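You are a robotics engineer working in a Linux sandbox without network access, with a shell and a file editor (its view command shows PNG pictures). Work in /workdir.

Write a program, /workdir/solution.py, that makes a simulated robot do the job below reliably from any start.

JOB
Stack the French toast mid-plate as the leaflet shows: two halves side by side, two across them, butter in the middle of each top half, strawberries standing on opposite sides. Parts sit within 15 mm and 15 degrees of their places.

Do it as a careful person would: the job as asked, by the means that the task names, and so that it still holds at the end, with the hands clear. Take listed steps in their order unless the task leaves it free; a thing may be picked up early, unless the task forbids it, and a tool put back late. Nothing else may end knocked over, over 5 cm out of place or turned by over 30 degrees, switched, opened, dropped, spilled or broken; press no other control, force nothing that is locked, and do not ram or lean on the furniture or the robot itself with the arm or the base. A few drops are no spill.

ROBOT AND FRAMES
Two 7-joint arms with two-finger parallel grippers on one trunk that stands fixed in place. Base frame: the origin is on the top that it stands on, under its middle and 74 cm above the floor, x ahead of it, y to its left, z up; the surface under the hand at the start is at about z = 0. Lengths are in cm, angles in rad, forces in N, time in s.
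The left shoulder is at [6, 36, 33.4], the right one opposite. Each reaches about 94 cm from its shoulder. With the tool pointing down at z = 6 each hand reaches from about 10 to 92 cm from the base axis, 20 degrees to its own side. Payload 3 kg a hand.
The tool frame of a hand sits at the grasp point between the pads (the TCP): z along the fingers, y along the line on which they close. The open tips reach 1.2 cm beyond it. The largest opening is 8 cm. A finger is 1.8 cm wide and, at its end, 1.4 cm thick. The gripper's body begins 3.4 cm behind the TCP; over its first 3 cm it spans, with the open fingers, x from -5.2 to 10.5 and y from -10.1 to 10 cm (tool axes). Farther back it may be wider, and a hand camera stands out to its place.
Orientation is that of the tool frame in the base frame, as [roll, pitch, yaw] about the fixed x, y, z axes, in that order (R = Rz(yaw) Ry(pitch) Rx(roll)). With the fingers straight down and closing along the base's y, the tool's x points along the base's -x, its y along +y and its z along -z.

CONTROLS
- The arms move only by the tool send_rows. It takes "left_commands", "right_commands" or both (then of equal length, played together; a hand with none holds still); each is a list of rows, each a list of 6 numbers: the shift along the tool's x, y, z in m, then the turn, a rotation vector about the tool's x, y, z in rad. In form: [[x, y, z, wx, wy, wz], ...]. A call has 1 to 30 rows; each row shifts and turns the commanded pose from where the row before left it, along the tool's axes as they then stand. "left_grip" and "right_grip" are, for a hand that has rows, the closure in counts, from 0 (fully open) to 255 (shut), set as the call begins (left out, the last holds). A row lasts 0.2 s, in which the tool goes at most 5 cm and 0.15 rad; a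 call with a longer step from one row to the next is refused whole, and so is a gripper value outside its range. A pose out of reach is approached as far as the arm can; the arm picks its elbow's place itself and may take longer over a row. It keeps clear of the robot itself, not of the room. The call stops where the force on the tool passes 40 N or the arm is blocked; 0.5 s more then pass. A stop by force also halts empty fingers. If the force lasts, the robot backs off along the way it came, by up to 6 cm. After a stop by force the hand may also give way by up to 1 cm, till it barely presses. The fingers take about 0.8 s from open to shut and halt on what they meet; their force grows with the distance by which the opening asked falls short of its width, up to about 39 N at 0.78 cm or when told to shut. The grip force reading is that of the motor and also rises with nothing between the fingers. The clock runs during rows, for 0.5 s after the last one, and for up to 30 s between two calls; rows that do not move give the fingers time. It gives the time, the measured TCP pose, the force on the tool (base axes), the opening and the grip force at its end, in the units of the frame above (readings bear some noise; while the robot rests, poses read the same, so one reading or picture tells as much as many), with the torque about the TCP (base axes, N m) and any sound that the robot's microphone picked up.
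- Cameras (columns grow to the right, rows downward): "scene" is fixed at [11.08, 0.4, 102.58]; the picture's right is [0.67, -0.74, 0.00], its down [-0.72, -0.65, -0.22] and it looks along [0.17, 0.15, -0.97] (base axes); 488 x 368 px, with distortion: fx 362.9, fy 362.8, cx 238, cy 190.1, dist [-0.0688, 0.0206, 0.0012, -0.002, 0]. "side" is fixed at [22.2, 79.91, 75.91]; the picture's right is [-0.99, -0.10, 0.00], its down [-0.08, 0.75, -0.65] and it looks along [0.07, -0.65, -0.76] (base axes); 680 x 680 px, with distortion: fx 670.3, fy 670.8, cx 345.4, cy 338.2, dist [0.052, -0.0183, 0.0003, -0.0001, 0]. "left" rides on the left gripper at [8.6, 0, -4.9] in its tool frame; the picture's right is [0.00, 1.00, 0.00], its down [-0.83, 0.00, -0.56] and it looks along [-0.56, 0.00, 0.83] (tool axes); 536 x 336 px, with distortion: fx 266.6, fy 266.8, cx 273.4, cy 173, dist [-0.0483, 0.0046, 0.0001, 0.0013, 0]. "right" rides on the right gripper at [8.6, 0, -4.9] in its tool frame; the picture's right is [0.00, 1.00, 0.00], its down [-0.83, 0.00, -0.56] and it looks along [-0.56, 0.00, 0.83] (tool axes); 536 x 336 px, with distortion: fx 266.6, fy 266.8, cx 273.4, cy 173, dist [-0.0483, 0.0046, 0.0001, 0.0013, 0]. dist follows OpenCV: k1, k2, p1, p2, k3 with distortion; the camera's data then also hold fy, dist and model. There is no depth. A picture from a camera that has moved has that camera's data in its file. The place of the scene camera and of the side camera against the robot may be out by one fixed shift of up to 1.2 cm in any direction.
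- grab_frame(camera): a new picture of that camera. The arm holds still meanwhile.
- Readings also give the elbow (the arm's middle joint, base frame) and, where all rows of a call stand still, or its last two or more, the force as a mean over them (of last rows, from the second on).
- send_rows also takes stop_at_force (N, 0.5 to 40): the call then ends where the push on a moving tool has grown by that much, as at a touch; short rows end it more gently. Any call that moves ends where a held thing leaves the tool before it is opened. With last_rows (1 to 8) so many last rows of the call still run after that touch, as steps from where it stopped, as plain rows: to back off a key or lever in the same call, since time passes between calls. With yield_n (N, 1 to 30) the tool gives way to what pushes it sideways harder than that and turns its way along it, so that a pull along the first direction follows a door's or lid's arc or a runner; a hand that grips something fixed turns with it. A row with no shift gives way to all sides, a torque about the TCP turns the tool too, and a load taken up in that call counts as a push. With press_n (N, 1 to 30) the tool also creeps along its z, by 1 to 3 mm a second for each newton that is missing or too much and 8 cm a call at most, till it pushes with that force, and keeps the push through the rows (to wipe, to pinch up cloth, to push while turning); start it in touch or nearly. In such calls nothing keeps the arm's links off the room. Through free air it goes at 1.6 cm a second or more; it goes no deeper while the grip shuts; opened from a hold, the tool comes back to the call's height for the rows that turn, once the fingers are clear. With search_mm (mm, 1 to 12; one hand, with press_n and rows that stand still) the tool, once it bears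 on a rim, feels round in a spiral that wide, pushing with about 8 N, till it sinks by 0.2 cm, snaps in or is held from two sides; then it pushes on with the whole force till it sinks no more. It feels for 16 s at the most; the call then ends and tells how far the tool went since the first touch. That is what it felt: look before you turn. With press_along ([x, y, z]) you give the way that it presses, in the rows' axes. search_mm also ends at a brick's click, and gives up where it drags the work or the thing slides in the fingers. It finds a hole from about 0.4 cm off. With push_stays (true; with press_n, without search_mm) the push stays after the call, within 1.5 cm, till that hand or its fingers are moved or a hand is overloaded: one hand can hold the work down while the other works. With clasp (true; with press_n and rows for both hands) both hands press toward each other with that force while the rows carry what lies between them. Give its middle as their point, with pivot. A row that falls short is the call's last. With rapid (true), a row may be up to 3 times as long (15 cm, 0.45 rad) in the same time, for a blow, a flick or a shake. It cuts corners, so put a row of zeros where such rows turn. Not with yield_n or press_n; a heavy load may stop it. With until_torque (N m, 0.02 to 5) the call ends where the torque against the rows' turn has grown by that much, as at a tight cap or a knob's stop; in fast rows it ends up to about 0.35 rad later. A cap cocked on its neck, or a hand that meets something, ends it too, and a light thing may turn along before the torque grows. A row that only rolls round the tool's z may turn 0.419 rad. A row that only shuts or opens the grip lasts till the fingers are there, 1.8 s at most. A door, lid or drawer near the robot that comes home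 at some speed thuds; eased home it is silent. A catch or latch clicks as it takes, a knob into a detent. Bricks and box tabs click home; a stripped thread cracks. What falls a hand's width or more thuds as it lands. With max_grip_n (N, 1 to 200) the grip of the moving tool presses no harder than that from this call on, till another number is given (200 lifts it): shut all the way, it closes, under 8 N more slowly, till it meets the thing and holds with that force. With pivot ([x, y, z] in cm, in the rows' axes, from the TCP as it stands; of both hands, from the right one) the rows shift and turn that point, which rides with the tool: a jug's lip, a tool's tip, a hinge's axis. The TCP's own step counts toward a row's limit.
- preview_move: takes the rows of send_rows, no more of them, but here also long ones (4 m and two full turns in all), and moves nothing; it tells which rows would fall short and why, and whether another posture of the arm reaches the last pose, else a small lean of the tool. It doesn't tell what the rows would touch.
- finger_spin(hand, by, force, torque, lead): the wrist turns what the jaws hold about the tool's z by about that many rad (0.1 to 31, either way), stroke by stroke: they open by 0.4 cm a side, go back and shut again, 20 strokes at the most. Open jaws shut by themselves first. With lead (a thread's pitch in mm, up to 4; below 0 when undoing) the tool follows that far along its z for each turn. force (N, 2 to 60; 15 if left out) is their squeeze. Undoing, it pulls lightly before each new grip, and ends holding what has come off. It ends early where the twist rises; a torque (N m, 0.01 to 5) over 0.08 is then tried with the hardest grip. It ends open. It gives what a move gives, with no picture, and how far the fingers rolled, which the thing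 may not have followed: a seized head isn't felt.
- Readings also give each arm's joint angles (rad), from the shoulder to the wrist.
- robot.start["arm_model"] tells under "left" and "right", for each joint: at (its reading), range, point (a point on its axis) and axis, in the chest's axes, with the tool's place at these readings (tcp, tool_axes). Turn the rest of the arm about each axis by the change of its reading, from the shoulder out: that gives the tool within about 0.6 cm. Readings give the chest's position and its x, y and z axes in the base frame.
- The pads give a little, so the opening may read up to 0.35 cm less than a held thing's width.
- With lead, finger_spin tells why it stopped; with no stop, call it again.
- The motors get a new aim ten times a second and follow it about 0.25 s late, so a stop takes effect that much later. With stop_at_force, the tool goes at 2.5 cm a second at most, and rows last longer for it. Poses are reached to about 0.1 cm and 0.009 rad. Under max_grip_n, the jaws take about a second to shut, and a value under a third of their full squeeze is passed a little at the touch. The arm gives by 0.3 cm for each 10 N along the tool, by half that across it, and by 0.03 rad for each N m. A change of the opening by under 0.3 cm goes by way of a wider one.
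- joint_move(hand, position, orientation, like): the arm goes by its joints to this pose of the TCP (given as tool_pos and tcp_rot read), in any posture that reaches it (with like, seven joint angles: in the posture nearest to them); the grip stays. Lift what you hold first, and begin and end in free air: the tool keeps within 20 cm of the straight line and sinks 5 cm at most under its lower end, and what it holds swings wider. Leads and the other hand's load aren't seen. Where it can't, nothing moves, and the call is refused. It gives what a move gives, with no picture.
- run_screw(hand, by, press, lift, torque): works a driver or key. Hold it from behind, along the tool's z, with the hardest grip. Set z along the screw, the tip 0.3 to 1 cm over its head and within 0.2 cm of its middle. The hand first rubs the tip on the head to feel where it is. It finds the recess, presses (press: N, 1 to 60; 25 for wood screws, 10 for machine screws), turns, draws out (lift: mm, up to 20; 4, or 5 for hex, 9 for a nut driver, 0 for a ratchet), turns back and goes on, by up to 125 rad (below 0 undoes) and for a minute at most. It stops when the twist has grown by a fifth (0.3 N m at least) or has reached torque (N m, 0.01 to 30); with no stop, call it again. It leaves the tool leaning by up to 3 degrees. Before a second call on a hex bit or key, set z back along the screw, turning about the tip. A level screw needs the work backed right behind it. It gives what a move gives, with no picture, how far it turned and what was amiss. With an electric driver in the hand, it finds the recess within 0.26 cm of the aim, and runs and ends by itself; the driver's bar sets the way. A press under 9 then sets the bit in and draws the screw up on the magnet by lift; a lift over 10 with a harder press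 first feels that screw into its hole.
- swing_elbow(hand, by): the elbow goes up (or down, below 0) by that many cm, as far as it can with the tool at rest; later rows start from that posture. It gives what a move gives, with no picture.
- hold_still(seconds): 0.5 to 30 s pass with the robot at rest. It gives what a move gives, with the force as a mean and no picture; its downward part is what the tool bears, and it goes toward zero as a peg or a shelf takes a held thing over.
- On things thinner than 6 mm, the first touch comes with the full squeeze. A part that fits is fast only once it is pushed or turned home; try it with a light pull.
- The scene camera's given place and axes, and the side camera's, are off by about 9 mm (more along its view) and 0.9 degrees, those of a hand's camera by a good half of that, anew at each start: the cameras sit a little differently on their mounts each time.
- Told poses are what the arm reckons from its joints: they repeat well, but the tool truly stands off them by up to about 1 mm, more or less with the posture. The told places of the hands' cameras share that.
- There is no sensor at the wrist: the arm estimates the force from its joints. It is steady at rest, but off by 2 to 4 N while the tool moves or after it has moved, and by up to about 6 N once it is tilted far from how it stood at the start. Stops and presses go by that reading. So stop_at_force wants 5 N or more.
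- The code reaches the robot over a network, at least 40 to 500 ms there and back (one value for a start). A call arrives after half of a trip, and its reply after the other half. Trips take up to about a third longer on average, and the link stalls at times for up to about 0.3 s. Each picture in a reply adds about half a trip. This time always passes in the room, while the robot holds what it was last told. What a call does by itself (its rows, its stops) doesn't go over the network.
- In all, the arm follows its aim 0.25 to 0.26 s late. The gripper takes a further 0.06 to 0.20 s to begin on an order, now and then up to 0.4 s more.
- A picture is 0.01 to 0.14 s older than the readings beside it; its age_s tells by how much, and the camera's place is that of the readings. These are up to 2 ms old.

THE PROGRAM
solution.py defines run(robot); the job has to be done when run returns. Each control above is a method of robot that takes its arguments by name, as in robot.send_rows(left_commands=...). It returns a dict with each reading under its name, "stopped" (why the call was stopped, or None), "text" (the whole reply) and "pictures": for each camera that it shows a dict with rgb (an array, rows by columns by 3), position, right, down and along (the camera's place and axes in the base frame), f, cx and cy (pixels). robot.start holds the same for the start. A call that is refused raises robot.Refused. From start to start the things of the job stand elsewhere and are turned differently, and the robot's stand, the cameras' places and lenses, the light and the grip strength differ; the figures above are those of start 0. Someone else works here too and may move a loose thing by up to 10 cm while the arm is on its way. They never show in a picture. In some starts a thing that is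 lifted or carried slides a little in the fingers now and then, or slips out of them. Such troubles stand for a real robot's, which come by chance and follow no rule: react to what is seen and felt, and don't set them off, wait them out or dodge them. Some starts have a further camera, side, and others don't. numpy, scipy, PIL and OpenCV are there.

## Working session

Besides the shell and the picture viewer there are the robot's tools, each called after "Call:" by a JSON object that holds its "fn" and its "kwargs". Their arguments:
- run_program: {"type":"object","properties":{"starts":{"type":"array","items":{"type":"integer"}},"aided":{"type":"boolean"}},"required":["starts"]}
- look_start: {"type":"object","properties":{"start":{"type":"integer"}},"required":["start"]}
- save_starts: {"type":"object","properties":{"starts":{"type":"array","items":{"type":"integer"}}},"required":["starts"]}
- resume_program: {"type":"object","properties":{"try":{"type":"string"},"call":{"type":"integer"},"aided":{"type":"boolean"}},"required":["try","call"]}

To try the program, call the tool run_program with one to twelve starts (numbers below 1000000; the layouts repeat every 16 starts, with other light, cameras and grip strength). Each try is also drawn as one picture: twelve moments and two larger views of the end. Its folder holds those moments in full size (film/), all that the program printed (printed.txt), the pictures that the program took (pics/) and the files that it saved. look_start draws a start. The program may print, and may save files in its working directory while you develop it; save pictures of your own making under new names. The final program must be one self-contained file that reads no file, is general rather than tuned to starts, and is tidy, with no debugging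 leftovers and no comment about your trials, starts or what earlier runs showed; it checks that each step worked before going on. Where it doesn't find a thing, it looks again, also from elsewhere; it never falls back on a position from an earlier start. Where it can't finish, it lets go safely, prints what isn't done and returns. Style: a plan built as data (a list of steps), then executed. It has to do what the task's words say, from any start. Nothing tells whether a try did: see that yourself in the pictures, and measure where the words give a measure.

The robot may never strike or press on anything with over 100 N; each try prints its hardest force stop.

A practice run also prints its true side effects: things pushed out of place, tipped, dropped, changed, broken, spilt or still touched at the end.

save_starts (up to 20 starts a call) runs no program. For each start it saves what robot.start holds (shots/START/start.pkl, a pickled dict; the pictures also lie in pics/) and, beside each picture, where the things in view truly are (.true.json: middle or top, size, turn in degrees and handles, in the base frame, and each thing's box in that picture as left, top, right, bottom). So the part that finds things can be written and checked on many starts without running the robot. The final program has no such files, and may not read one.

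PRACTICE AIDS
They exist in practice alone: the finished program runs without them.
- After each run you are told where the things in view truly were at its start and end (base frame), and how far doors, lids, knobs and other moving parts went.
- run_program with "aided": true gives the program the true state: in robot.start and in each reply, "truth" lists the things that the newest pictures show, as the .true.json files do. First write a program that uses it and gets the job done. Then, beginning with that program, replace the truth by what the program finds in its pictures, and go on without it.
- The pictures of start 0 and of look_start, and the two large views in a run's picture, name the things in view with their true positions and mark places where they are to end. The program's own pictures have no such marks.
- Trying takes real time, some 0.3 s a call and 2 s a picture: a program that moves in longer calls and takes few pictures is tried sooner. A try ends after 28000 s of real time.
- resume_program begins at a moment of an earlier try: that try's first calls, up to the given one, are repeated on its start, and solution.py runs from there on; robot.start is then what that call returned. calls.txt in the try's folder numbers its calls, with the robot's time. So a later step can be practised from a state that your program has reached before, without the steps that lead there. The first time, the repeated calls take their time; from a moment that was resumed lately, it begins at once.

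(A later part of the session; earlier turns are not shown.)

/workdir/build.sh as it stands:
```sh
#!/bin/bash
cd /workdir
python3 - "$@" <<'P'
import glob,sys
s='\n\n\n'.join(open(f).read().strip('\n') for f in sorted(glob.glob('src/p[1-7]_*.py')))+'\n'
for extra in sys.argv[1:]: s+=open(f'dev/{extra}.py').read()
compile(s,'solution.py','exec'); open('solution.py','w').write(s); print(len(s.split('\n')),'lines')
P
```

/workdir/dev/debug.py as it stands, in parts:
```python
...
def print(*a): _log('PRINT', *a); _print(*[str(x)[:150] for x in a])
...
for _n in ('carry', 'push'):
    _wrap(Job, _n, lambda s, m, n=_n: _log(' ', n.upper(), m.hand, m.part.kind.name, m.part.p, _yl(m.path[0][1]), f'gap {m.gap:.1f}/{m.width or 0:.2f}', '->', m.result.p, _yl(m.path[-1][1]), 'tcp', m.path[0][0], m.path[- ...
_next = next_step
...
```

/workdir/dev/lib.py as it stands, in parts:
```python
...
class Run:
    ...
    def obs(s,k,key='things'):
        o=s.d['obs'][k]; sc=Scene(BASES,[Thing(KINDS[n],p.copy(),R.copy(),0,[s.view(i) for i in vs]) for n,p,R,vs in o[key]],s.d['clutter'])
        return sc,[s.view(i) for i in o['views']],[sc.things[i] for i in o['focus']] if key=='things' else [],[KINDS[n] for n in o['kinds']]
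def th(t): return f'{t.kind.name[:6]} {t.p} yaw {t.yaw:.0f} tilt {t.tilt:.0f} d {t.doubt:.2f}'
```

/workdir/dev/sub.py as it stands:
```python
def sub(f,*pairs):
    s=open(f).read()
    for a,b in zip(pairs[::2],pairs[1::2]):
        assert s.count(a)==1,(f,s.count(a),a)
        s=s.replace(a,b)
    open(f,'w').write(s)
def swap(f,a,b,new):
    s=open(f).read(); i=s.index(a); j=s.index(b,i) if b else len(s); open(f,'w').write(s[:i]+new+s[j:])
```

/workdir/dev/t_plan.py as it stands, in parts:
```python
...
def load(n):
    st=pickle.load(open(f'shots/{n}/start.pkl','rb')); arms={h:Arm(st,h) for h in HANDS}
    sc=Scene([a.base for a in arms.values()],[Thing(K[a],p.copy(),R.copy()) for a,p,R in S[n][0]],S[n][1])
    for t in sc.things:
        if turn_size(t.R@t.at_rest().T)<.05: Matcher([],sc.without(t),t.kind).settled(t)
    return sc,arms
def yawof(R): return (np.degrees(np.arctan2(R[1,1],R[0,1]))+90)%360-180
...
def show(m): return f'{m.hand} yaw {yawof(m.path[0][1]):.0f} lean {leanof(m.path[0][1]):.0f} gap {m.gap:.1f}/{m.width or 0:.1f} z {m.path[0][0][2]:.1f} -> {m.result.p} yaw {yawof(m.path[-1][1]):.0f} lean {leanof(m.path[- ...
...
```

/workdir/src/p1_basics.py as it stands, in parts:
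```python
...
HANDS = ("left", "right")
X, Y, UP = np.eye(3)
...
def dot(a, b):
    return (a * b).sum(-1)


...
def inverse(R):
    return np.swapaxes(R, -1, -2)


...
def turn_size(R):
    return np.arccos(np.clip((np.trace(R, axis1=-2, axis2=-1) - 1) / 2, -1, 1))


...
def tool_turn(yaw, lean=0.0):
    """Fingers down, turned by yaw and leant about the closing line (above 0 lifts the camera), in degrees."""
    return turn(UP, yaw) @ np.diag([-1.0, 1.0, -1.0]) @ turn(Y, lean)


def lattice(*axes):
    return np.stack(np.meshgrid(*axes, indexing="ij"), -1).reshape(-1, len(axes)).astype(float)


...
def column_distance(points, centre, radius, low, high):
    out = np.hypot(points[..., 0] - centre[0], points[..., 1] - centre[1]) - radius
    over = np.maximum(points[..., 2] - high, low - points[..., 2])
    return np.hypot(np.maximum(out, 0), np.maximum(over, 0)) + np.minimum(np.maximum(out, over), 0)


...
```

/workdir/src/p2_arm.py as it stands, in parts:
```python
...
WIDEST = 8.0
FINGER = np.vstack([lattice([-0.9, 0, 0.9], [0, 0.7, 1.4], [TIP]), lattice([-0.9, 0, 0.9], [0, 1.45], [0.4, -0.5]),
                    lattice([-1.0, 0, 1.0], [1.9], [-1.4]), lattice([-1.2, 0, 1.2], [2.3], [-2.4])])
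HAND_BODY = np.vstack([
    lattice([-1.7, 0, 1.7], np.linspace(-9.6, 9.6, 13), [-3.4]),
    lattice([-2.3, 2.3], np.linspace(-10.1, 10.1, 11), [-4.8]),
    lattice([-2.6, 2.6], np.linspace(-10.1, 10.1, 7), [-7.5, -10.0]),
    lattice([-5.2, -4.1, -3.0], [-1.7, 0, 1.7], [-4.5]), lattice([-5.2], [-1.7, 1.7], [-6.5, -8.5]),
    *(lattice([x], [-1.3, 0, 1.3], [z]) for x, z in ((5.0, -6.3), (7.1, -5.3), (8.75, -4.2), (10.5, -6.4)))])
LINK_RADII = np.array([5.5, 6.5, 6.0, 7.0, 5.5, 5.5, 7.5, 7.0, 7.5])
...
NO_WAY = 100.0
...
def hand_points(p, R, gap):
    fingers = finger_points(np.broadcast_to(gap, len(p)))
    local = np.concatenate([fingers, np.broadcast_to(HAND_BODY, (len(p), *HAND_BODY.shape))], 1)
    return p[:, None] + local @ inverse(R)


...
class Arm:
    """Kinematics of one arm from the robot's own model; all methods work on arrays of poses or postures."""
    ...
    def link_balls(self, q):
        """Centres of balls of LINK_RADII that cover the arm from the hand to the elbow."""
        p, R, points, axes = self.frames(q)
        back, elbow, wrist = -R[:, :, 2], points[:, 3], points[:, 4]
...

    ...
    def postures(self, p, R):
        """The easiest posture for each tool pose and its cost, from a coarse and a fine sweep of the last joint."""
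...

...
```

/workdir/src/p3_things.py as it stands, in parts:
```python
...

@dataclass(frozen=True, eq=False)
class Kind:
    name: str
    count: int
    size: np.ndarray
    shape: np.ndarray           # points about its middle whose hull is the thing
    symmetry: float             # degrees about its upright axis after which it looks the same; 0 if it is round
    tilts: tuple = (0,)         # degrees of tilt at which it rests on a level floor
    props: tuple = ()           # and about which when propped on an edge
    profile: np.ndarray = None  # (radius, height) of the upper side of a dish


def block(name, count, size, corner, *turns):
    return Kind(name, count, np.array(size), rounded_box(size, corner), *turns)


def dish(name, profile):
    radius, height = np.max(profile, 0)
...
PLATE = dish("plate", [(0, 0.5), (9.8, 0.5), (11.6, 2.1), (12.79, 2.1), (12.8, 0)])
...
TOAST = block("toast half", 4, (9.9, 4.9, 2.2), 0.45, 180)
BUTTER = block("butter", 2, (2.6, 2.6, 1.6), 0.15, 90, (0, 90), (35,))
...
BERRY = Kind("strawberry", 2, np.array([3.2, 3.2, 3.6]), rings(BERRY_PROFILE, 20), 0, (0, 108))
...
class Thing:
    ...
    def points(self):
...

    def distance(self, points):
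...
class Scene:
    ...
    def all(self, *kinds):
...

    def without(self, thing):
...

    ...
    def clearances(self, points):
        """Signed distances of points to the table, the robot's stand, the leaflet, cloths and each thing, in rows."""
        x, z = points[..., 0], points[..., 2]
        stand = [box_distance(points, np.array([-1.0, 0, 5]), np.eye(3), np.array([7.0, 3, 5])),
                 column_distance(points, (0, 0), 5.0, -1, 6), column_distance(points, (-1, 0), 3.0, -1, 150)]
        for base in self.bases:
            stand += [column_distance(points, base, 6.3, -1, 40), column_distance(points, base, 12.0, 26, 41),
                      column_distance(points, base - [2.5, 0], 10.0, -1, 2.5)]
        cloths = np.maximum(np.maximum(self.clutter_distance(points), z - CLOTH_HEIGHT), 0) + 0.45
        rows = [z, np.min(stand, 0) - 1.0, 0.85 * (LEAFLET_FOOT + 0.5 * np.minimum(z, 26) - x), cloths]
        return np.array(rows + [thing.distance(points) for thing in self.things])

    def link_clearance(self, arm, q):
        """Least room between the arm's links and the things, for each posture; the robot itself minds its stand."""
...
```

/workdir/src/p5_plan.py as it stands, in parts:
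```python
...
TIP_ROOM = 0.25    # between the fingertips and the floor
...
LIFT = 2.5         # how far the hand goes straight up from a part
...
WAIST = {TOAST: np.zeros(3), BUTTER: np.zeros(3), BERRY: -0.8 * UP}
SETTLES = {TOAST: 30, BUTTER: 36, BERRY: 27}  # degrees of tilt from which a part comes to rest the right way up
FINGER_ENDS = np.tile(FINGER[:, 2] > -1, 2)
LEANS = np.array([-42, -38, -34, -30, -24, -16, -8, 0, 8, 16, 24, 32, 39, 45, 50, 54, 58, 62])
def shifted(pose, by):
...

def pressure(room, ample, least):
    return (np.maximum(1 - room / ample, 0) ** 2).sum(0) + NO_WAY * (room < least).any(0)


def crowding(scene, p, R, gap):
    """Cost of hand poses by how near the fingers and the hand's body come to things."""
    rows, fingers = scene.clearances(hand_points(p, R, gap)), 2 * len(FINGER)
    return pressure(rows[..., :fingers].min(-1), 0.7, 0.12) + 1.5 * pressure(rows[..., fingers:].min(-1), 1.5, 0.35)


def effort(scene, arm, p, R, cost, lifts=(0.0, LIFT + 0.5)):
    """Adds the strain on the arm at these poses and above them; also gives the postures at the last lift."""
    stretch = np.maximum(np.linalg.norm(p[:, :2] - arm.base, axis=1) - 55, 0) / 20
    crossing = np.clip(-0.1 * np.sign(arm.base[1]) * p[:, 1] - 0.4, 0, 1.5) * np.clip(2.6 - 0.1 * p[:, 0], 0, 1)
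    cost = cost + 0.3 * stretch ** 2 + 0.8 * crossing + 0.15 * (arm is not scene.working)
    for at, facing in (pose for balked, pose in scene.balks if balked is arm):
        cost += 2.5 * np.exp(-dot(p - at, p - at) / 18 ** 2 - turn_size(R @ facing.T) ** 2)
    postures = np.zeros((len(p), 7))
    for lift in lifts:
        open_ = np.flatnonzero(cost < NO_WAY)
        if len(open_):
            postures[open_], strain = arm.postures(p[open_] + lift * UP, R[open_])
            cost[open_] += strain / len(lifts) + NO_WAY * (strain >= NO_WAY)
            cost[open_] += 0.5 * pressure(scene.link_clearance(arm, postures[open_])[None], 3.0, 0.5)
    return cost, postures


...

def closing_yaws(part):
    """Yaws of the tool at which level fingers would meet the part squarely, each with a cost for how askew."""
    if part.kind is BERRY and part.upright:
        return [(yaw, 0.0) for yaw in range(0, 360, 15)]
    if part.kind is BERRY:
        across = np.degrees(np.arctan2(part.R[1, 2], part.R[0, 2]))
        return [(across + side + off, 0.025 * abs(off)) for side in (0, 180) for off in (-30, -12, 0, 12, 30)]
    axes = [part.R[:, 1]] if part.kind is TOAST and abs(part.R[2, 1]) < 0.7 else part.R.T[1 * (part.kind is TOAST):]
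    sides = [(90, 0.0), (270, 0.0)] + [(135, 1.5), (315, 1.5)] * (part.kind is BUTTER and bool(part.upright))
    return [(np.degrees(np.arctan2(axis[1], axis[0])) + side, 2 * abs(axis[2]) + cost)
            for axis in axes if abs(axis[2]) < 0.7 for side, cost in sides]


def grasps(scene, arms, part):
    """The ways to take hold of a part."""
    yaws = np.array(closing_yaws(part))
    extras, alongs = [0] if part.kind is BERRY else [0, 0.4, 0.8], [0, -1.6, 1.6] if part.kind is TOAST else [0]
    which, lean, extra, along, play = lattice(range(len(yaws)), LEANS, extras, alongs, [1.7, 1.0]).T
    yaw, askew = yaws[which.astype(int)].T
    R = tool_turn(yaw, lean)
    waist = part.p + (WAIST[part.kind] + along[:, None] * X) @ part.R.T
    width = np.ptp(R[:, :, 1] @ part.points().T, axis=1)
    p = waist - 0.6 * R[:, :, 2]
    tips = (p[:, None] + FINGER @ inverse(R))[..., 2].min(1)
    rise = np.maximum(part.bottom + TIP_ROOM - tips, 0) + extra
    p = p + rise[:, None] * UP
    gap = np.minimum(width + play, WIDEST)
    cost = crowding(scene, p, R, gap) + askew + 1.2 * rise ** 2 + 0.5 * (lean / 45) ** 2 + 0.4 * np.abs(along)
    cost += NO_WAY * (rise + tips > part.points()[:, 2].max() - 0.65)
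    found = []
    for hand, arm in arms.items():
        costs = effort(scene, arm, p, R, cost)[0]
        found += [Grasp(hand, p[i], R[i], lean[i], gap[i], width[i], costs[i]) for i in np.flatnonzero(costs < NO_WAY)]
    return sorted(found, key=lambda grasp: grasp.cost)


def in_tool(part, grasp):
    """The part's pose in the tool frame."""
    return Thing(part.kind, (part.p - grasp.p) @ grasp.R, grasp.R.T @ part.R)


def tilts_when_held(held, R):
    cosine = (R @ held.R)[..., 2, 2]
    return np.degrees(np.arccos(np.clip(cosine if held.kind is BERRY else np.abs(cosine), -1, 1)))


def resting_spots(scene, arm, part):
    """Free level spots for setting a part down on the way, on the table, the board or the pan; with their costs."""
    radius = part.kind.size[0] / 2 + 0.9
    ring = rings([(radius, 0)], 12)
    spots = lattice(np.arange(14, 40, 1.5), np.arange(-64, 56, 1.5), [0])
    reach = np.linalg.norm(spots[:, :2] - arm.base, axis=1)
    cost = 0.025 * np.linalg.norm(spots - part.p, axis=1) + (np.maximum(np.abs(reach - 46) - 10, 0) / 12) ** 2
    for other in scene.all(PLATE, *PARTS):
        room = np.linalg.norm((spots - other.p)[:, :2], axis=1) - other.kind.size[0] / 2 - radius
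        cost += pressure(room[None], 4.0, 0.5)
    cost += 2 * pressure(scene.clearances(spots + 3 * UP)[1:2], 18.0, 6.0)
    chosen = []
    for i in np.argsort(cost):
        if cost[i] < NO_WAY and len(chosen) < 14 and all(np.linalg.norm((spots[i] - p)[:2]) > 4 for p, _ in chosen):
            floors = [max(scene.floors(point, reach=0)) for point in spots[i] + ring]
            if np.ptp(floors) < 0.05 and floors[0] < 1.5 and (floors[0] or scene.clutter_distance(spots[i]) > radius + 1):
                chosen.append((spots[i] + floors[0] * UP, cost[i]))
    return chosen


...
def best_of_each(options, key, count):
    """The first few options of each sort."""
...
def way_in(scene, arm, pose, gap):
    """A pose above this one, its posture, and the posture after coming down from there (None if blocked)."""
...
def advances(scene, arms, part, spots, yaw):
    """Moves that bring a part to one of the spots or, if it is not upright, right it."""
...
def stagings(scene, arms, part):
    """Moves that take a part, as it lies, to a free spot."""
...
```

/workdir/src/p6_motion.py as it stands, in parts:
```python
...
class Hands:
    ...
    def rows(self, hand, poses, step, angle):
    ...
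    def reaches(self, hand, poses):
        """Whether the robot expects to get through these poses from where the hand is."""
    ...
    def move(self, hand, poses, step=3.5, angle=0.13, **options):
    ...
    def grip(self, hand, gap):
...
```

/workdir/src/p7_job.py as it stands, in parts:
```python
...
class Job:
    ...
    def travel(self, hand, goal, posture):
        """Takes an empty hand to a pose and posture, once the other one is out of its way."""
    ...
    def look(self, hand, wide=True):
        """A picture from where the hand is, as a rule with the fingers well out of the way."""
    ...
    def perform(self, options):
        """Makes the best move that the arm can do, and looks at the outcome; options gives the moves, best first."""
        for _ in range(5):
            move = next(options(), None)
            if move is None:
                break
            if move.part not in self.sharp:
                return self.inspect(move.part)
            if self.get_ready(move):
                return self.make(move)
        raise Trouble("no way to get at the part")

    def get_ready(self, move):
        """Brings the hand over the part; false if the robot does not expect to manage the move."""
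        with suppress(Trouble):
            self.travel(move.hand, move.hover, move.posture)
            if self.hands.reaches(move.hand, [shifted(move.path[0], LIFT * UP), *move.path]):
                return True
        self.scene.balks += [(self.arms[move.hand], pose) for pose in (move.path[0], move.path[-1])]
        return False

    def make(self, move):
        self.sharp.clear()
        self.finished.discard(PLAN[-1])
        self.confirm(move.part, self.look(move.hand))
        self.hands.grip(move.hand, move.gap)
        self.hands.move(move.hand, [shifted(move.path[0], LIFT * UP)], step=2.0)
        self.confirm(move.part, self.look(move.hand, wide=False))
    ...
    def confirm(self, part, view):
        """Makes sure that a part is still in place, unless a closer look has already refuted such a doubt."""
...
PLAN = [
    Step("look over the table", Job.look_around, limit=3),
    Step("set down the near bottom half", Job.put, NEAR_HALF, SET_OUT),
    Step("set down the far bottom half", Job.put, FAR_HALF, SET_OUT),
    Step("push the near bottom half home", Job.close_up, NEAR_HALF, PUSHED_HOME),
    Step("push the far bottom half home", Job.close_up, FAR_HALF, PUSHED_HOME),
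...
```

```bash
cd /workdir; cp -r src dev/src_v4; python3 - <<'E'
exec(open('dev/sub.py').read())
sub('src/p3_things.py',
"""column_distance(points, base - [2.5, 0], 10.0, -1, 2.5)]""",
"""column_distance(points, base, 8.9, -1, 13.5), column_distance(points, base - [2.5, 0], 10.0, -1, 2.5)]""")
swap('src/p5_plan.py','@dataclass\nclass Grasp','def closing_yaws','''@dataclass
class Grasp:
    hand: str
    p: np.ndarray
    R: np.ndarray
    lean: float
    gap: float    # the opening on the way down
    width: float  # of the part between the fingers
    aside: float  # how far the closing fingers slide the part, along their line
    cost: float

    @property
    def pose(self):
        return self.p, self.R


''')
swap('src/p5_plan.py','def grasps(','def tilts_when_held','''def grasps(scene, arms, part):
    """The ways to take hold of a part, best first: about its middle or, if that is hard, by an edge or off-centre."""
    lifts, shifts = [0] if part.kind is BERRY else [0, 0.4, 0.8], [0, -1.6, 1.6] if part.kind is TOAST else [0]
    found = grasps_with(scene, arms, part, lattice(lifts, shifts, [0], [1.7, 1.0]))
    if part.kind is not TOAST and min([grasp.cost for grasp in found] + [NO_WAY]) > AWKWARD:
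        offsets = lattice([0, 0.35, 0.7, 1.05, 1.4], [-1.2, -0.9, -0.6, -0.3, 0, 0.3, 0.6, 0.9, 1.2], [-2, -1, 0, 1, 2], [1.1])
        found += grasps_with(scene, arms, part, offsets)
    return sorted(found, key=lambda grasp: grasp.cost)


def grasps_with(scene, arms, part, offsets):
    """Grasps of all yaws and leans at these offsets: upward, along the part, along the closing line, and the play."""
    yaws = np.array(closing_yaws(part))
    which, lean, offset = lattice(range(len(yaws)), LEANS, range(len(offsets))).T
    (yaw, askew), (lift, shift, aside, play) = yaws[which.astype(int)].T, offsets[offset.astype(int)].T
    R = tool_turn(yaw, lean)
    p = part.p + part.R @ WAIST[part.kind] + shift[:, None] * np.cross(R[:, :, 1], UP) - 0.6 * R[:, :, 2]
    tips = (p[:, None] + FINGER @ inverse(R))[..., 2].min(1)
    rise = np.maximum(part.bottom + TIP_ROOM - tips, 0) + lift
    p = p + rise[:, None] * UP
    depths = -part.distance(p[:, None] + PAD @ inverse(R)) - 0.9 * (part.kind is BERRY)
    touch = np.clip(0.5 + depths / 0.3, 0, 1).mean(1)
    p = p + aside[:, None] * R[:, :, 1]
    width = np.ptp(R[:, :, 1] @ part.points().T, axis=1)
    gap = np.minimum(width + play + 2 * np.abs(aside), WIDEST)
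    cost = askew + 1.2 * rise ** 2 + 0.5 * (lean / 45) ** 2 + 0.4 * np.abs(shift) + 0.5 * np.abs(aside)
    cost += 3 * pressure(touch[None], 0.5, 0.13) + NO_WAY * (rise + tips > part.points()[:, 2].max() - 0.65)
    open_ = cost < NO_WAY
    cost[open_] += crowding(scene, p[open_], R[open_], gap[open_])
    sliding = (cost < NO_WAY) & (aside != 0)
    cost[sliding] += NO_WAY * (crowding(scene.without(part), p[sliding], R[sliding], width[sliding]) >= NO_WAY)
    cost[np.argsort(cost)[900:]] = NO_WAY
    costs = {hand: effort(scene, arm, p, R, cost)[0] for hand, arm in arms.items()}
    return [Grasp(hand, p[i], R[i], lean[i], gap[i], width[i], aside[i], costs[hand][i])
            for hand in arms for i in np.flatnonzero(costs[hand] < NO_WAY)]


def in_tool(part, grasp):
    """The part's pose in the tool frame, once it is held."""
    return Thing(part.kind, (part.p - grasp.p) @ grasp.R + grasp.aside * Y, grasp.R.T @ part.R)


''')
sub('src/p5_plan.py',
"FINGER_ENDS =","AWKWARD = 3.0      # cost of a grasp from which less usual ones are considered\nPAD = lattice(np.linspace(-0.75, 0.75, 6), [0], np.linspace(-0.45, 1.05, 6))\nFINGER_ENDS =",
"""        cost += 2.5 * np.exp(-dot(p - at, p - at) / 18 ** 2 - turn_size(R @ facing.T) ** 2)
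""","""        unlike = dot(p - at, p - at), turn_size(R @ facing.T) ** 2
        cost += 2.5 * np.exp(-unlike[0] / 18 ** 2 - unlike[1]) + NO_WAY * (unlike[0] + 20 * unlike[1] < 0.06)
""")
E
cat > dev/t_near.py <<'E'
src=open('dev/t_plan.py').read().split("if __name__")[0]; exec(src)
for run,n in (('016_start9',9),('016_start12',12)):
    r=Run(run); sc=r.obs(len(r.d['obs'])-1,'after')[0]
    st=pickle.load(open(f'shots/{n}/start.pkl','rb')); arms={h:Arm(st,h) for h in HANDS}
    part=min(sc.all(BUTTER),key=lambda t:t.p[0]); print(th(part)); t0=time.time()
    G=grasps(sc,arms,part); print(len(G),time.time()-t0)
    for g in best_of_each(G,lambda g:(g.hand,round(yawof(g.R)),g.lean),2)[:16]:
        arm=arms[g.hand]; q,c=arm.postures(g.p[None],g.R[None]); hv,po,qq=way_in(sc,arm,g.pose,g.gap)
        touch=np.clip(.5-part.distance(g.p-g.aside*g.R[:,1]+PAD@g.R.T)/.3,0,1).mean()*3.24
        print(g.hand,f'{yawof(g.R):.0f}',g.lean,g.p,'aside',g.aside,f'area {touch:.2f} cost {g.cost:.2f}',q[0],c,'way_in',qq is not None,hv[0])
    spot=sc.all(PLATE)[0].p*[1,1,0]+[0,2.7,4.9]; t0=time.time()
    for m in islice(chain(advances(sc,arms,part,spot[None],0),stagings(sc,arms,part)),4): print(show(m),m.path[0][0],f'{time.time()-t0:.1f}s')
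E
python3 dev/t_near.py
```

```text
butter [ 16.49 -32.72   1.3 ] yaw -91 tilt 90 d 0.00
1 6.753882884979248
left 179 -30.0 [ 18.03 -30.75   2.52] aside -2.0 area 0.46 cost 57.30 [ 1.26  0.93  0.04  1.46  0.56  1.   -2.25] [0.03] way_in True [ 22.03 -30.75  10.02]
left yaw 179 lean -30 gap 7.7/2.6 z 2.5 -> [ 35.  -17.5   0.8] yaw -120 lean 45 h 9.0 n 6 [ 18.03 -30.75   2.52] 13.2s
left yaw 179 lean -30 gap 7.7/2.6 z 2.5 -> [ 32. -22.   2.] yaw -30 lean 45 h 7.5 n 6 [ 18.03 -30.75   2.52] 13.3s
left yaw 179 lean -30 gap 7.7/2.6 z 2.5 -> [ 32. -22.   2.] yaw 0 lean 45 h 7.5 n 18 [ 18.03 -30.75   2.52] 13.5s
left yaw 179 lean -30 gap 7.7/2.6 z 2.5 -> [ 32. -22.   2.] yaw 60 lean 45 h 7.5 n 19 [ 18.03 -30.75   2.52] 13.7s
butter [ 14.8  -26.86   0.8 ] yaw 2 tilt 0 d 0.00
85 5.898918867111206
right 92 50.0 [ 14.74 -25.5    1.71] aside 0.0 area 1.11 cost 3.71 [ 1.08  0.33  0.07  2.91 -0.52  0.8   0.09] [0.04] way_in True [ 17.29 -22.42   9.21]
right 92 50.0 [ 14.75 -25.8    1.71] aside 0.0 area 1.40 cost 3.79 [ 1.08  0.32  0.06  2.91 -0.53  0.8   0.09] [0.06] way_in True [ 17.35 -22.76   9.21]
right 92 45.0 [ 15.74 -25.49   1.73] aside -1.0 area 1.14 cost 3.85 [ 0.92  0.28  0.14  2.95 -0.65  0.74  0.12] [0.2] way_in True [ 20.49 -20.35   9.23]
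right 92 45.0 [ 14.74 -25.54   1.73] aside 0.0 area 1.14 cost 3.87 [ 0.87  0.29  0.21  2.95 -0.65  0.74  0.15] [0.27] way_in True [ 17.3  -22.46   9.23]
left -88 -30.0 [ 14.73 -25.36   1.74] aside 0.0 area 0.89 cost 4.15 [ 1.33  0.75  0.07  2.17 -0.12 -0.3  -0.04] [0.1] way_in True [ 18.73 -25.36   9.24]
right 92 39.0 [ 15.74 -25.54   1.75] aside -1.0 area 1.21 cost 4.16 [ 0.54  0.26  0.41  2.99 -0.85  0.69  0.21] [0.64] way_in False [ 20.5  -20.41   9.25]
right 92 54.0 [ 14.75 -25.77   2.03] aside 0.0 area 0.88 cost 4.35 [ 1.25  0.35 -0.05  2.88 -0.42  0.86  0.03] [0.02] way_in True [ 17.34 -22.73   9.53]
right 92 39.0 [ 15.75 -25.84   1.75] aside -1.0 area 1.50 cost 4.46 [ 0.54  0.26  0.39  3.   -0.85  0.68  0.21] [0.7] way_in False [ 20.59 -20.78   9.25]
right 92 54.0 [ 14.74 -25.47   2.03] aside 0.0 area 0.67 cost 4.62 [ 1.25  0.35 -0.04  2.87 -0.42  0.86  0.03] [0.01] way_in True [ 17.29 -22.39   9.53]
left 2 32.0 [ 15.93 -24.81   1.74] aside 2.0 area 1.24 cost 4.71 [1.25 0.79 0.06 1.77 0.68 0.86 0.8 ] [0.04] way_in True [ 19.93 -24.81   9.24]
left -88 -30.0 [ 15.73 -25.32   1.74] aside 1.0 area 0.89 cost 4.75 [ 1.3   0.75  0.08  2.16 -0.14 -0.29 -0.04] [0.09] way_in True [ 19.73 -25.32   9.24]
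left 2 32.0 [ 15.63 -24.82   1.74] aside 2.0 area 1.58 cost 4.77 [1.25 0.79 0.05 1.77 0.69 0.86 0.8 ] [0.04] way_in True [ 19.63 -24.82   9.24]
left -133 -24.0 [ 15.77 -25.79   1.71] aside 0.0 area 1.59 cost 4.82 [ 1.29  0.72  0.14  1.97  0.88  0.32 -1.75] [0.07] way_in True [ 19.77 -25.79   9.21]
left -133 -16.0 [ 15.72 -25.85   1.65] aside 0.0 area 1.71 cost 4.85 [ 1.3   0.72  0.11  1.97  0.48  0.32 -1.38] [0.03] way_in True [ 19.72 -25.85   9.15]
left -133 -24.0 [ 15.77 -25.79   2.06] aside 0.0 area 1.07 cost 4.94 [ 1.3   0.71  0.13  1.97  0.88  0.32 -1.75] [0.07] way_in True [ 19.77 -25.79   9.56]
left -133 -16.0 [ 15.72 -25.85   2.  ] aside 0.0 area 1.19 cost 5.04 [ 1.31  0.71  0.11  1.97  0.49  0.33 -1.38] [0.03] way_in True [ 19.72 -25.85   9.5 ]
right yaw 92 lean 50 gap 3.7/2.6 z 1.7 -> [ 31.76 -13.7    5.7 ] yaw 90 lean 50 h 11.0 n 6 [ 14.74 -25.5    1.71] 13.2s
right yaw 92 lean 50 gap 3.7/2.6 z 1.7 -> [ 31.76 -13.7    5.7 ] yaw 90 lean 50 h 11.0 n 6 [ 14.75 -25.8    1.71] 13.2s
right yaw 92 lean 45 gap 5.7/2.6 z 1.7 -> [ 31.76 -13.7    5.7 ] yaw 90 lean 45 h 11.0 n 6 [ 15.74 -25.49   1.73] 13.3s
right yaw 92 lean 45 gap 3.7/2.6 z 1.7 -> [ 31.76 -13.7    5.7 ] yaw 90 lean 45 h 11.0 n 6 [ 14.74 -25.54   1.73] 13.4s
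```

```bash
cd /workdir; cat > dev/t_near2.py <<'E'
src=open('dev/t_plan.py').read().split("if __name__")[0]; exec(src)
r=Run('016_start9'); sc=r.obs(len(r.d['obs'])-1,'after')[0]
st=pickle.load(open(f'shots/9/start.pkl','rb')); arms={h:Arm(st,h) for h in HANDS}
part=min(sc.all(BUTTER),key=lambda t:t.p[0]); print([t.kind.name[:5] for t in sc.things])
for p,y,l,gap in (([17.85,-30.72,2.74],-1,50,7.7),([18.03,-30.75,2.52],179,-30,7.7),([18.03,-30.75,2.9],179,-34,7.7),([17.6,-30.72,3.1],-1,54,7.7)):
    p=np.array(p)[None]; R=tool_turn(y,l)[None]; rows=sc.clearances(hand_points(p,R,gap))[:,0]; nf=2*len(FINGER)
    print(p,y,l,'\n f',rows[:,:nf].min(1),'\n b',rows[:,nf:].min(1))
    for h in HANDS:
      for lift in (0,3):
        q,c=arms[h].postures(p+lift*UP,R); L=sc.clearances(arms[h].link_balls(q))[:,0]-LINK_RADII; L[1]+=3; print('  ',h,q[0],c,'links',L.min(),np.unravel_index(L.argmin(),L.shape))
sc=sc.without(max(sc.all(BERRY),key=lambda t:t.p[0])); G=grasps(sc,arms,part)
for g in G[:12]:
    touch=np.clip(.5-part.distance(g.p-g.aside*g.R[:,1]+PAD@g.R.T)/.3,0,1).mean()*3.24
    print(g.hand,f'{yawof(g.R):.0f}',g.lean,g.p,'aside',g.aside,f'area {touch:.2f} cost {g.cost:.2f}')
E
python3 dev/t_near2.py
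```

```text
['plate', 'pan', 'board', 'butte', 'straw', 'toast', 'toast', 'toast', 'toast', 'butte', 'straw']
[[ 17.85 -30.72   2.74]] -1 50 
 f [ 1.28  0.36 28.15  2.95 14.75 40.3   0.73  0.52 16.86 21.15 23.35 20.85 26.02 23.23  4.11] 
 b [ 1.65  0.34 22.42  5.95  9.94 35.23  0.45  3.9  14.35 16.59 17.63 15.98 21.35 17.33  0.2 ]
   left [1.17 1.07 0.04 1.26 0.78 1.32 0.77] [0.05] links 4.396442850390391 (np.int64(6), np.int64(0))
   left [1.14 1.01 0.08 1.3  0.75 1.33 0.8 ] [0.05] links 6.046337213518147 (np.int64(3), np.int64(0))
   right [ 0.29  0.27 -0.04  2.92  0.29  0.82 -0.03] [0.06] links 3.350349280419813 (np.int64(1), np.int64(6))
   right [ 0.37  0.13 -0.13  2.96  0.26  0.93 -0.  ] [0.23] links 2.023684425303223 (np.int64(1), np.int64(6))
[[ 18.03 -30.75   2.52]] 179 -30 
 f [ 1.03  0.66 28.58  3.95 14.92 40.38  0.33  0.55 16.82 21.26 23.49 20.94 26.1  23.3   4.4 ] 
 b [ 1.78  0.49 19.6   4.95 10.87 35.84  0.58  3.74 14.   17.07 18.88 16.41 21.68 18.1   1.49]
   left [ 1.26  0.93  0.04  1.46  0.57  1.   -2.25] [0.03] links 0.47978150025202915 (np.int64(1), np.int64(5))
   left [ 1.24  0.87  0.06  1.49  0.53  1.02 -2.22] [0.03] links 0.6897800029691759 (np.int64(1), np.int64(5))
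   right [-1.76  1.13  1.11  3.02 -1.46  1.29 -2.07] [101.74] links -1.2557540742066253 (np.int64(1), np.int64(4))
   right [-1.94  1.34  1.22  3.06 -1.43  1.55 -2.07] [102.59] links -1.409719990523234 (np.int64(1), np.int64(4))
[[ 18.03 -30.75   2.9 ]] 179 -34 
 f [ 1.4   0.62 28.59  3.95 14.91 40.35  0.48  0.55 16.91 21.25 23.46 20.91 26.07 23.25  4.4 ] 
 b [ 1.49  0.92 19.41  4.95 10.82 35.77  0.29  4.07 14.21 17.04 18.73 16.34 21.63 17.94  1.41]
   left [ 1.24  0.95  0.04  1.43  0.61  1.07 -2.28] [0.03] links 1.6155328854689923 (np.int64(1), np.int64(5))
   left [ 1.21  0.89  0.07  1.46  0.58  1.09 -2.25] [0.03] links 1.8262795015453257 (np.int64(1), np.int64(5))
   right [-1.78  1.24  1.11  2.99 -1.41  1.43 -2.07] [1.37] links 0.22087938274019248 (np.int64(1), np.int64(4))
   right [-1.89  1.32  1.24  3.02 -1.33  1.55 -2.07] [102.01] links 0.07048251958319085 (np.int64(1), np.int64(6))
[[ 17.6  -30.72   3.1 ]] -1 54 
 f [ 1.67  0.11 28.4   2.95 14.86 40.36  1.19  0.53 16.86 21.23 23.46 20.92 26.08 23.31  4.29] 
 b [ 1.54  0.72 22.43  5.95  9.9  35.21  0.34  3.93 14.43 16.58 17.55 15.99 21.36 17.31  0.36]
   left [1.14 1.1  0.07 1.22 0.8  1.38 0.77] [0.05] links 4.041337575895382 (np.int64(6), np.int64(0))
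   left [1.11 1.03 0.11 1.27 0.76 1.38 0.8 ] [0.05] links 5.691218207627539 (np.int64(3), np.int64(0))
   right [ 0.19  0.3   0.03  2.89  0.23  0.9  -0.  ] [0.] links 4.041263119043164 (np.int64(6), np.int64(0))
   right [0.14 0.16 0.06 2.92 0.21 1.   0.03] [0.06] links 3.041661171173491 (np.int64(1), np.int64(6))
right -1 50.0 [ 17.89 -30.75   2.76] aside 2.0 area 0.47 cost 7.03
left -1 50.0 [ 17.89 -30.75   2.76] aside 2.0 area 0.47 cost 7.98
left 179 -30.0 [ 18.03 -30.75   2.52] aside -2.0 area 0.46 cost 57.30
```

```bash
cd /workdir; python3 - <<'E'
exec(open('dev/sub.py').read())
sub('src/p5_plan.py',
"""        offsets = lattice([0, 0.35, 0.7, 1.05, 1.4], [-1.2, -0.9, -0.6, -0.3, 0, 0.3, 0.6, 0.9, 1.2], [-2, -1, 0, 1, 2], [1.1])
        found += grasps_with(scene, arms, part, offsets)
""","""        steps, asides = np.arange(0, 1.3, 0.17), [0] if part.kind is BERRY else [0, -1, 1, -2.2, 2.2]
        found += grasps_with(scene, arms, part, lattice(steps, steps, asides, [1.0]))
""",
"""offsets: upward, along the part, along the closing line, and the play.""","""offsets: upward, toward the hand, along the closing line, and the play.""",
"""    p = part.p + part.R @ WAIST[part.kind] + shift[:, None] * np.cross(R[:, :, 1], UP) - 0.6 * R[:, :, 2]
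""","""    backward = np.where(lean < 0, -1, 1)[:, None] * np.cross(R[:, :, 1], UP)
    p = part.p + part.R @ WAIST[part.kind] + shift[:, None] * backward - 0.6 * R[:, :, 2]
""",
"3 * pressure(touch[None], 0.5, 0.13)","3 * pressure(touch[None], 0.5, 0.1)",
"""def pressure(room, ample, least):
    return (np.maximum(1 - room / ample, 0) ** 2).sum(0) + NO_WAY * (room < least).any(0)
""","""def pressure(room, ample, least, weight=1.0):
    \"\"\"Cost of having less than ample room, summed over the first axis; no way with less than the least.\"\"\"
    return weight * (np.maximum(1 - room / ample, 0) ** 2).sum(0) + NO_WAY * (room < least).any(0)
""",
"1.5 * pressure(rows[..., fingers:].min(-1), 1.5, 0.35)","pressure(rows[..., fingers:].min(-1), 1.5, 0.27, 1.5)",
"0.5 * pressure(scene.link_clearance(arm, postures[open_])[None], 3.0, 0.5)","pressure(scene.link_clearance(arm, postures[open_])[None], 3.0, 0.0, 0.8)",
"3 * pressure(touch[None], 0.5, 0.1)","pressure(touch[None], 0.5, 0.1, 6)",
"2 * pressure(scene.clearances(spots + 3 * UP)[1:2], 18.0, 6.0)","pressure(scene.clearances(spots + 3 * UP)[1:2], 17.0, 6.0, 2)")
sub('src/p3_things.py',"column_distance(points, base, 8.9, -1, 13.5)","column_distance(points, base, 8.95, -1, 13.5)")
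sub('src/p7_job.py',
'''        """Brings the hand over the part; false if the robot does not expect to manage the move."""
        with suppress(Trouble):
            self.travel(move.hand, move.hover, move.posture)
            if self.hands.reaches(move.hand, [shifted(move.path[0], LIFT * UP), *move.path]):
                return True
        self.scene.balks += [(self.arms[move.hand], pose) for pose in (move.path[0], move.path[-1])]
        return False

    def make(self, move):
        self.sharp.clear()
        self.finished.discard(PLAN[-1])
        self.confirm(move.part, self.look(move.hand))
        self.hands.grip(move.hand, move.gap)
''','''        """Brings the hand over the part and sets its opening; gives its view there, or None if the robot would balk."""
        hands, hand, path = self.hands, move.hand, [shifted(move.path[0], LIFT * UP), *move.path]
        doubtful = path[1]
        with suppress(Trouble):
            self.travel(hand, move.hover, move.posture)
            view = self.look(hand)
            hands.grip(hand, move.gap)
            if hands.reaches(hand, path[:2]):
                doubtful = path[-1]
                if hands.reaches(hand, path):
                    return view
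        self.scene.balks.append((self.arms[hand], doubtful))
        return None

    def make(self, move, view):
        self.sharp.clear()
        self.finished.discard(PLAN[-1])
        self.confirm(move.part, view)
''',
'''            if self.get_ready(move):
                return self.make(move)
''','''            if view := self.get_ready(move):
                return self.make(move, view)
        self.sharp.clear()
''')
E
python3 dev/t_near2.py | tail -12; python3 dev/t_near.py | cut -c1-150
```

```text
left 179 -30.0 [ 17.85 -30.55   2.33] aside -2.2 area 0.74 cost 8.36
right -1 50.0 [ 17.84 -30.55   2.73] aside 2.2 area 0.55 cost 8.43
left 179 -30.0 [ 17.85 -30.55   2.5 ] aside -2.2 area 0.68 cost 8.47
left 179 -30.0 [ 18.02 -30.55   2.33] aside -2.2 area 0.54 cost 8.86
left 179 -30.0 [ 17.85 -30.55   2.67] aside -2.2 area 0.60 cost 8.95
right -1 50.0 [ 18.01 -30.55   2.73] aside 2.2 area 0.36 cost 9.03
left 179 -30.0 [ 18.02 -30.55   2.5 ] aside -2.2 area 0.48 cost 9.15
left -1 50.0 [ 17.84 -30.55   2.73] aside 2.2 area 0.55 cost 9.35
left 179 -30.0 [ 18.02 -30.55   2.67] aside -2.2 area 0.42 cost 9.56
right -1 50.0 [ 17.84 -30.55   2.9 ] aside 2.2 area 0.38 cost 9.58
left 179 -30.0 [ 17.85 -30.55   2.84] aside -2.2 area 0.48 cost 9.73
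left 179 -34.0 [ 17.72 -30.55   2.99] aside -2.2 area 0.48 cost 9.95
butter [ 16.49 -32.72   1.3 ] yaw -91 tilt 90 d 0.00
12 10.716606616973877
left 179 -30.0 [ 17.85 -30.55   2.33] aside -2.2 area 0.74 cost 8.36 [ 1.25  0.93  0.05  1.47  0.56  0.99 -2.25] [0.03] way_in True [ 21.85 -30.55   9
left 179 -30.0 [ 17.85 -30.55   2.5 ] aside -2.2 area 0.68 cost 8.47 [ 1.25  0.93  0.05  1.47  0.56  0.99 -2.25] [0.03] way_in True [ 21.85 -30.55  10
left 179 -34.0 [ 17.72 -30.55   2.99] aside -2.2 area 0.48 cost 9.95 [ 1.23  0.94  0.05  1.44  0.6   1.06 -2.28] [0.03] way_in True [ 21.72 -30.55  10
left 179 -34.0 [ 17.89 -30.55   2.99] aside -2.2 area 0.34 cost 10.23 [ 1.23  0.94  0.05  1.44  0.6   1.06 -2.28] [0.03] way_in True [ 21.89 -30.55  1
left yaw 179 lean -30 gap 8.0/2.6 z 2.3 -> [ 35.  -17.5   0.8] yaw -120 lean 45 h 9.0 n 6 [ 17.85 -30.55   2.33] 24.7s
left yaw 179 lean -30 gap 8.0/2.6 z 2.3 -> [ 32. -22.   2.] yaw 60 lean 45 h 7.5 n 19 [ 17.85 -30.55   2.33] 24.9s
left yaw 179 lean -30 gap 8.0/2.6 z 2.3 -> [ 35.  -17.5   0.8] yaw -120 lean 39 h 6.0 n 6 [ 17.85 -30.55   2.33] 25.0s
left yaw 179 lean -30 gap 8.0/2.6 z 2.3 -> [ 32. -22.   2.] yaw -90 lean 39 h 7.5 n 6 [ 17.85 -30.55   2.33] 25.1s
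butter [ 14.8  -26.86   0.8 ] yaw 2 tilt 0 d 0.00
446 16.669083833694458
right 92 50.0 [ 14.75 -25.72   1.71] aside 0.0 area 1.34 cost 3.92 [ 1.08  0.33  0.07  2.91 -0.53  0.8   0.09] [0.05] way_in True [ 17.33 -22.67   9.2
right 92 50.0 [ 14.74 -25.55   1.71] aside 0.0 area 1.15 cost 4.04 [ 1.08  0.33  0.07  2.91 -0.52  0.8   0.09] [0.05] way_in True [ 17.3  -22.48   9.2
right 92 45.0 [ 15.75 -25.71   1.73] aside -1.0 area 1.36 cost 4.23 [ 0.81  0.29  0.22  2.95 -0.69  0.75  0.15] [0.22] way_in True [ 20.55 -20.62   9.
right 92 45.0 [ 15.74 -25.54   1.73] aside -1.0 area 1.19 cost 4.28 [ 0.92  0.28  0.14  2.95 -0.65  0.74  0.12] [0.2] way_in True [ 20.5  -20.41   9.2
left -88 -30.0 [ 14.74 -25.54   1.74] aside 0.0 area 1.09 cost 4.48 [ 1.33  0.75  0.07  2.16 -0.12 -0.29 -0.03] [0.09] way_in True [ 14.18 -21.58   9.
right 92 39.0 [ 15.74 -25.59   1.75] aside -1.0 area 1.27 cost 4.55 [ 0.54  0.26  0.4   2.99 -0.85  0.69  0.21] [0.65] way_in False [ 20.52 -20.47   9
right 92 54.0 [ 14.75 -25.86   1.85] aside 0.0 area 1.20 cost 4.63 [ 1.26  0.36 -0.06  2.88 -0.42  0.85  0.03] [0.02] way_in True [ 17.36 -22.83   9.3
right 92 39.0 [ 15.75 -25.76   1.75] aside -1.0 area 1.43 cost 4.65 [ 0.54  0.26  0.39  3.   -0.85  0.68  0.21] [0.69] way_in False [ 20.57 -20.68   9
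right 92 54.0 [ 14.75 -25.69   1.85] aside 0.0 area 1.06 cost 4.75 [ 1.26  0.36 -0.05  2.88 -0.42  0.85  0.03] [0.02] way_in True [ 16.04 -24.17   9.3
left 2 32.0 [ 15.87 -24.61   1.74] aside 2.2 area 1.30 cost 4.81 [1.24 0.78 0.07 1.78 0.68 0.85 0.8 ] [0.04] way_in True [ 19.87 -24.61   9.24]
left -133 -24.0 [ 15.77 -25.8    1.88] aside 0.0 area 1.37 cost 4.82 [ 1.29  0.71  0.13  1.97  0.88  0.32 -1.75] [0.07] way_in True [ 19.77 -25.8    9
left -88 -30.0 [ 14.73 -25.37   1.74] aside 0.0 area 0.90 cost 4.83 [ 1.33  0.75  0.07  2.17 -0.12 -0.3  -0.04] [0.1] way_in True [ 18.73 -25.37   9.2
left 2 32.0 [ 15.7  -24.62   1.74] aside 2.2 area 1.49 cost 4.83 [1.24 0.78 0.06 1.78 0.68 0.85 0.8 ] [0.04] way_in True [ 19.7  -24.62   9.24]
left -133 -24.0 [ 15.65 -25.93   1.88] aside 0.0 area 1.50 cost 4.87 [ 1.3   0.72  0.13  1.96  0.88  0.32 -1.75] [0.07] way_in True [ 19.65 -25.93   9
left -133 -16.0 [ 15.71 -25.86   1.82] aside 0.0 area 1.48 cost 4.91 [ 1.31  0.71  0.11  1.97  0.49  0.33 -1.38] [0.03] way_in True [ 19.71 -25.86   9
left -88 -34.0 [ 14.74 -25.67   1.75] aside 0.0 area 1.29 cost 4.96 [ 1.32  0.78  0.08  2.17 -0.1  -0.4  -0.07] [0.31] way_in True [ 18.74 -25.67   9.
right yaw 92 lean 50 gap 3.6/2.6 z 1.7 -> [ 31.76 -13.7    5.7 ] yaw 90 lean 50 h 11.0 n 6 [ 14.75 -25.72   1.71] 43.3s
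right yaw 92 lean 50 gap 3.6/2.6 z 1.7 -> [ 31.76 -13.7    5.7 ] yaw 90 lean 50 h 11.0 n 6 [ 14.74 -25.55   1.71] 43.4s
right yaw 92 lean 45 gap 5.6/2.6 z 1.7 -> [ 31.76 -13.7    5.7 ] yaw 90 lean 45 h 11.0 n 6 [ 15.75 -25.71   1.73] 43.4s
right yaw 92 lean 50 gap 3.6/2.6 z 1.7 -> [ 31.76 -13.7    5.7 ] yaw 0 lean 50 h 11.0 n 6 [ 14.75 -25.72   1.71] 43.6s
```

```bash
cd /workdir; python3 - <<'E'
exec(open('dev/sub.py').read())
sub('src/p5_plan.py',
"""    open_ = cost < NO_WAY
    cost[open_] += crowding(scene, p[open_], R[open_], gap[open_])
""","""    open_ = cost < NO_WAY
    cost[open_] += NO_WAY * (scene.clearances(p[open_, None] + HAND_BODY[::-8] @ inverse(R[open_])).min((0, 2)) < 0.2)
    open_ = cost < NO_WAY
    cost[open_] += crowding(scene, p[open_], R[open_], gap[open_])
""")
E
(python3 dev/t_plan.py 0 1 2 3 4 5 6 7 > /tmp/a.txt 2>&1 &  python3 dev/t_plan.py 8 9 10 11 12 13 14 15 > /tmp/b.txt 2>&1; wait); cat /tmp/a.txt /tmp/b.txt | cut -c1-190
```

```text
0 7 strawb [ 19.58 -25.19   1.41] 108 right yaw 90 lean 39 gap 4.9/3.2 z 2.1 -> [ 30.5  -13.     2.61] yaw 90 lean 39 h 6.0 n 6 12.5s
0 7 strawb [ 30.5  -13.     2.61] 108 left yaw 90 lean -30 gap 4.9/3.2 z 3.4 -> [ 27.5 -16.    3. ] yaw 0 lean 58 h 9.0 n 22 4.9s
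1 5 butter [ 23.14 -12.97   1.65] 41 left yaw -86 lean -16 gap 4.3/2.6 z 2.6 -> [ 24.5 -17.5   2. ] yaw -60 lean 16 h 6.0 n 6 9.0s
3 5 butter [18.43 -8.71  1.74] 33 left yaw 139 lean 0 gap 4.9/3.2 z 2.7 -> [24.5 -7.   2. ] yaw 150 lean -24 h 6.0 n 6 5.8s
3 7 strawb [ 24.09 -25.35   1.41] 108 left yaw -89 lean 0 gap 4.9/3.2 z 2.3 -> [ 29.   -17.5    2.61] yaw -90 lean 0 h 7.5 n 6 11.4s
3 7 strawb [ 29.   -17.5    2.61] 108 left yaw 90 lean -38 gap 4.9/3.2 z 3.3 -> [ 29. -16.   3.] yaw 0 lean 54 h 9.0 n 22 4.9s
4 7 strawb [ 16.23 -18.64   1.41] 108 left yaw 179 lean -8 gap 4.9/3.2 z 2.2 -> [ 27.5  -17.5    2.61] yaw 180 lean -8 h 7.5 n 6 9.4s
4 7 strawb [ 27.5  -17.5    2.61] 108 left yaw 180 lean 50 gap 4.9/3.2 z 3.2 -> [ 26.  -17.5   3. ] yaw -150 lean -38 h 6.0 n 6 3.8s
6 5 butter [ 32.18 -39.58   1.3 ] 90 right yaw -84 lean 39 gap 4.3/2.6 z 2.2 -> [ 36.5 -44.5   0.8] yaw 90 lean -30 h 6.0 n 6 4.1s
7 7 strawb [ 22.93 -36.     1.41] 108 left yaw 51 lean 32 gap 5.1/3.4 z 2.2 -> [ 24.5  -17.5    2.61] yaw -30 lean 32 h 6.0 n 6 5.1s
7 7 strawb [ 24.5  -17.5    2.61] 108 left yaw 180 lean 50 gap 4.9/3.2 z 3.2 -> [ 24.5 -17.5   3. ] yaw 150 lean -38 h 6.0 n 6 2.4s
8 7 strawb [17.49  0.07  1.41] 108 left yaw -66 lean 16 gap 4.9/3.2 z 2.2 -> [20.   -1.    1.41] yaw -60 lean 16 h 6.0 n 6 7.6s
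8 7 strawb [20.   -1.    1.41] 108 right yaw -60 lean -30 gap 4.9/3.2 z 2.2 -> [24.5 -7.   3. ] yaw 120 lean 58 h 9.0 n 6 2.4s
9 5 butter [ 16.56 -32.83   1.3 ] 90 left yaw 179 lean -34 gap 8.0/2.6 z 3.0 -> [ 24.5 -20.5   2. ] yaw -30 lean 45 h 11.0 n 6 3.0s
12 4 butter [ 17.4 -50.9   0.8] 0 right yaw -134 lean 45 gap 5.6/2.6 z 1.7 -> [ 31.81 -18.97   5.7 ] yaw 90 lean 45 h 11.0 n 14 14.0s
12 5 butter [ 14.87 -26.8    0.8 ] 0 right yaw 92 lean 50 gap 3.6/2.6 z 1.9 -> [ 31.81 -13.57   5.7 ] yaw 90 lean 50 h 11.0 n 6 4.8s
12 7 strawb [ 24.48 -30.94   1.41] 108 right yaw 75 lean 39 gap 5.1/3.4 z 2.1 -> [ 32.   -59.5    1.41] yaw 0 lean 39 h 6.0 n 6 7.8s
12 7 strawb [ 32.   -59.5    1.41] 108 right yaw -150 lean -34 gap 4.9/3.2 z 2.2 -> [ 30.5 -49.    3. ] yaw -120 lean 58 h 7.5 n 21 2.8s
13 3 toast  [19.48  7.41  1.1 ] 0 left yaw -143 lean 8 gap 0.0/0.0 z 1.8 -> [16.45 11.39  1.1 ] yaw -143 lean 8 h 1.8 n 2 4.8s
13 4 butter [ 15.6  -53.85   0.8 ] 0 right yaw -91 lean 32 gap 4.3/2.6 z 1.7 -> [ 31.2  -18.76   5.7 ] yaw 90 lean 32 h 11.0 n 14 0.8s
13 5 butter [ 17.55 -49.29   1.26] 30 right yaw 7 lean 39 gap 4.3/2.6 z 2.5 -> [ 27.5 -62.5   0.8] yaw -30 lean 50 h 7.5 n 6 4.1s
13 7 strawb [ 22.67 -55.56   1.41] 108 right yaw 101 lean -30 gap 4.9/3.2 z 2.2 -> [ 30.5 -49.    3. ] yaw -120 lean 58 h 7.5 n 19 2.0s
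14 7 strawb [ 14.   -16.79   1.8 ] 0 right yaw -90 lean -30 gap 4.2/3.2 z 1.7 -> [29.64 24.23  2.3 ] yaw -109 lean -30 h 11.0 n 6 1.5s
15 5 butter [ 22.27 -22.81   1.48] 37 left yaw 98 lean 24 gap 4.3/2.6 z 2.4 -> [ 29. -16.   2.] yaw -30 lean 45 h 6.0 n 21 3.0s
```

```bash
cd /workdir; python3 - <<'E'
exec(open('dev/sub.py').read())
sub('dev/debug.py',"f'gap {m.gap:.1f}/{m.width or 0:.2f}'","f'gap {m.gap:.1f}/{m.width or 0:.2f}'")
E
./build.sh debug
```

```text
1761 lines
```

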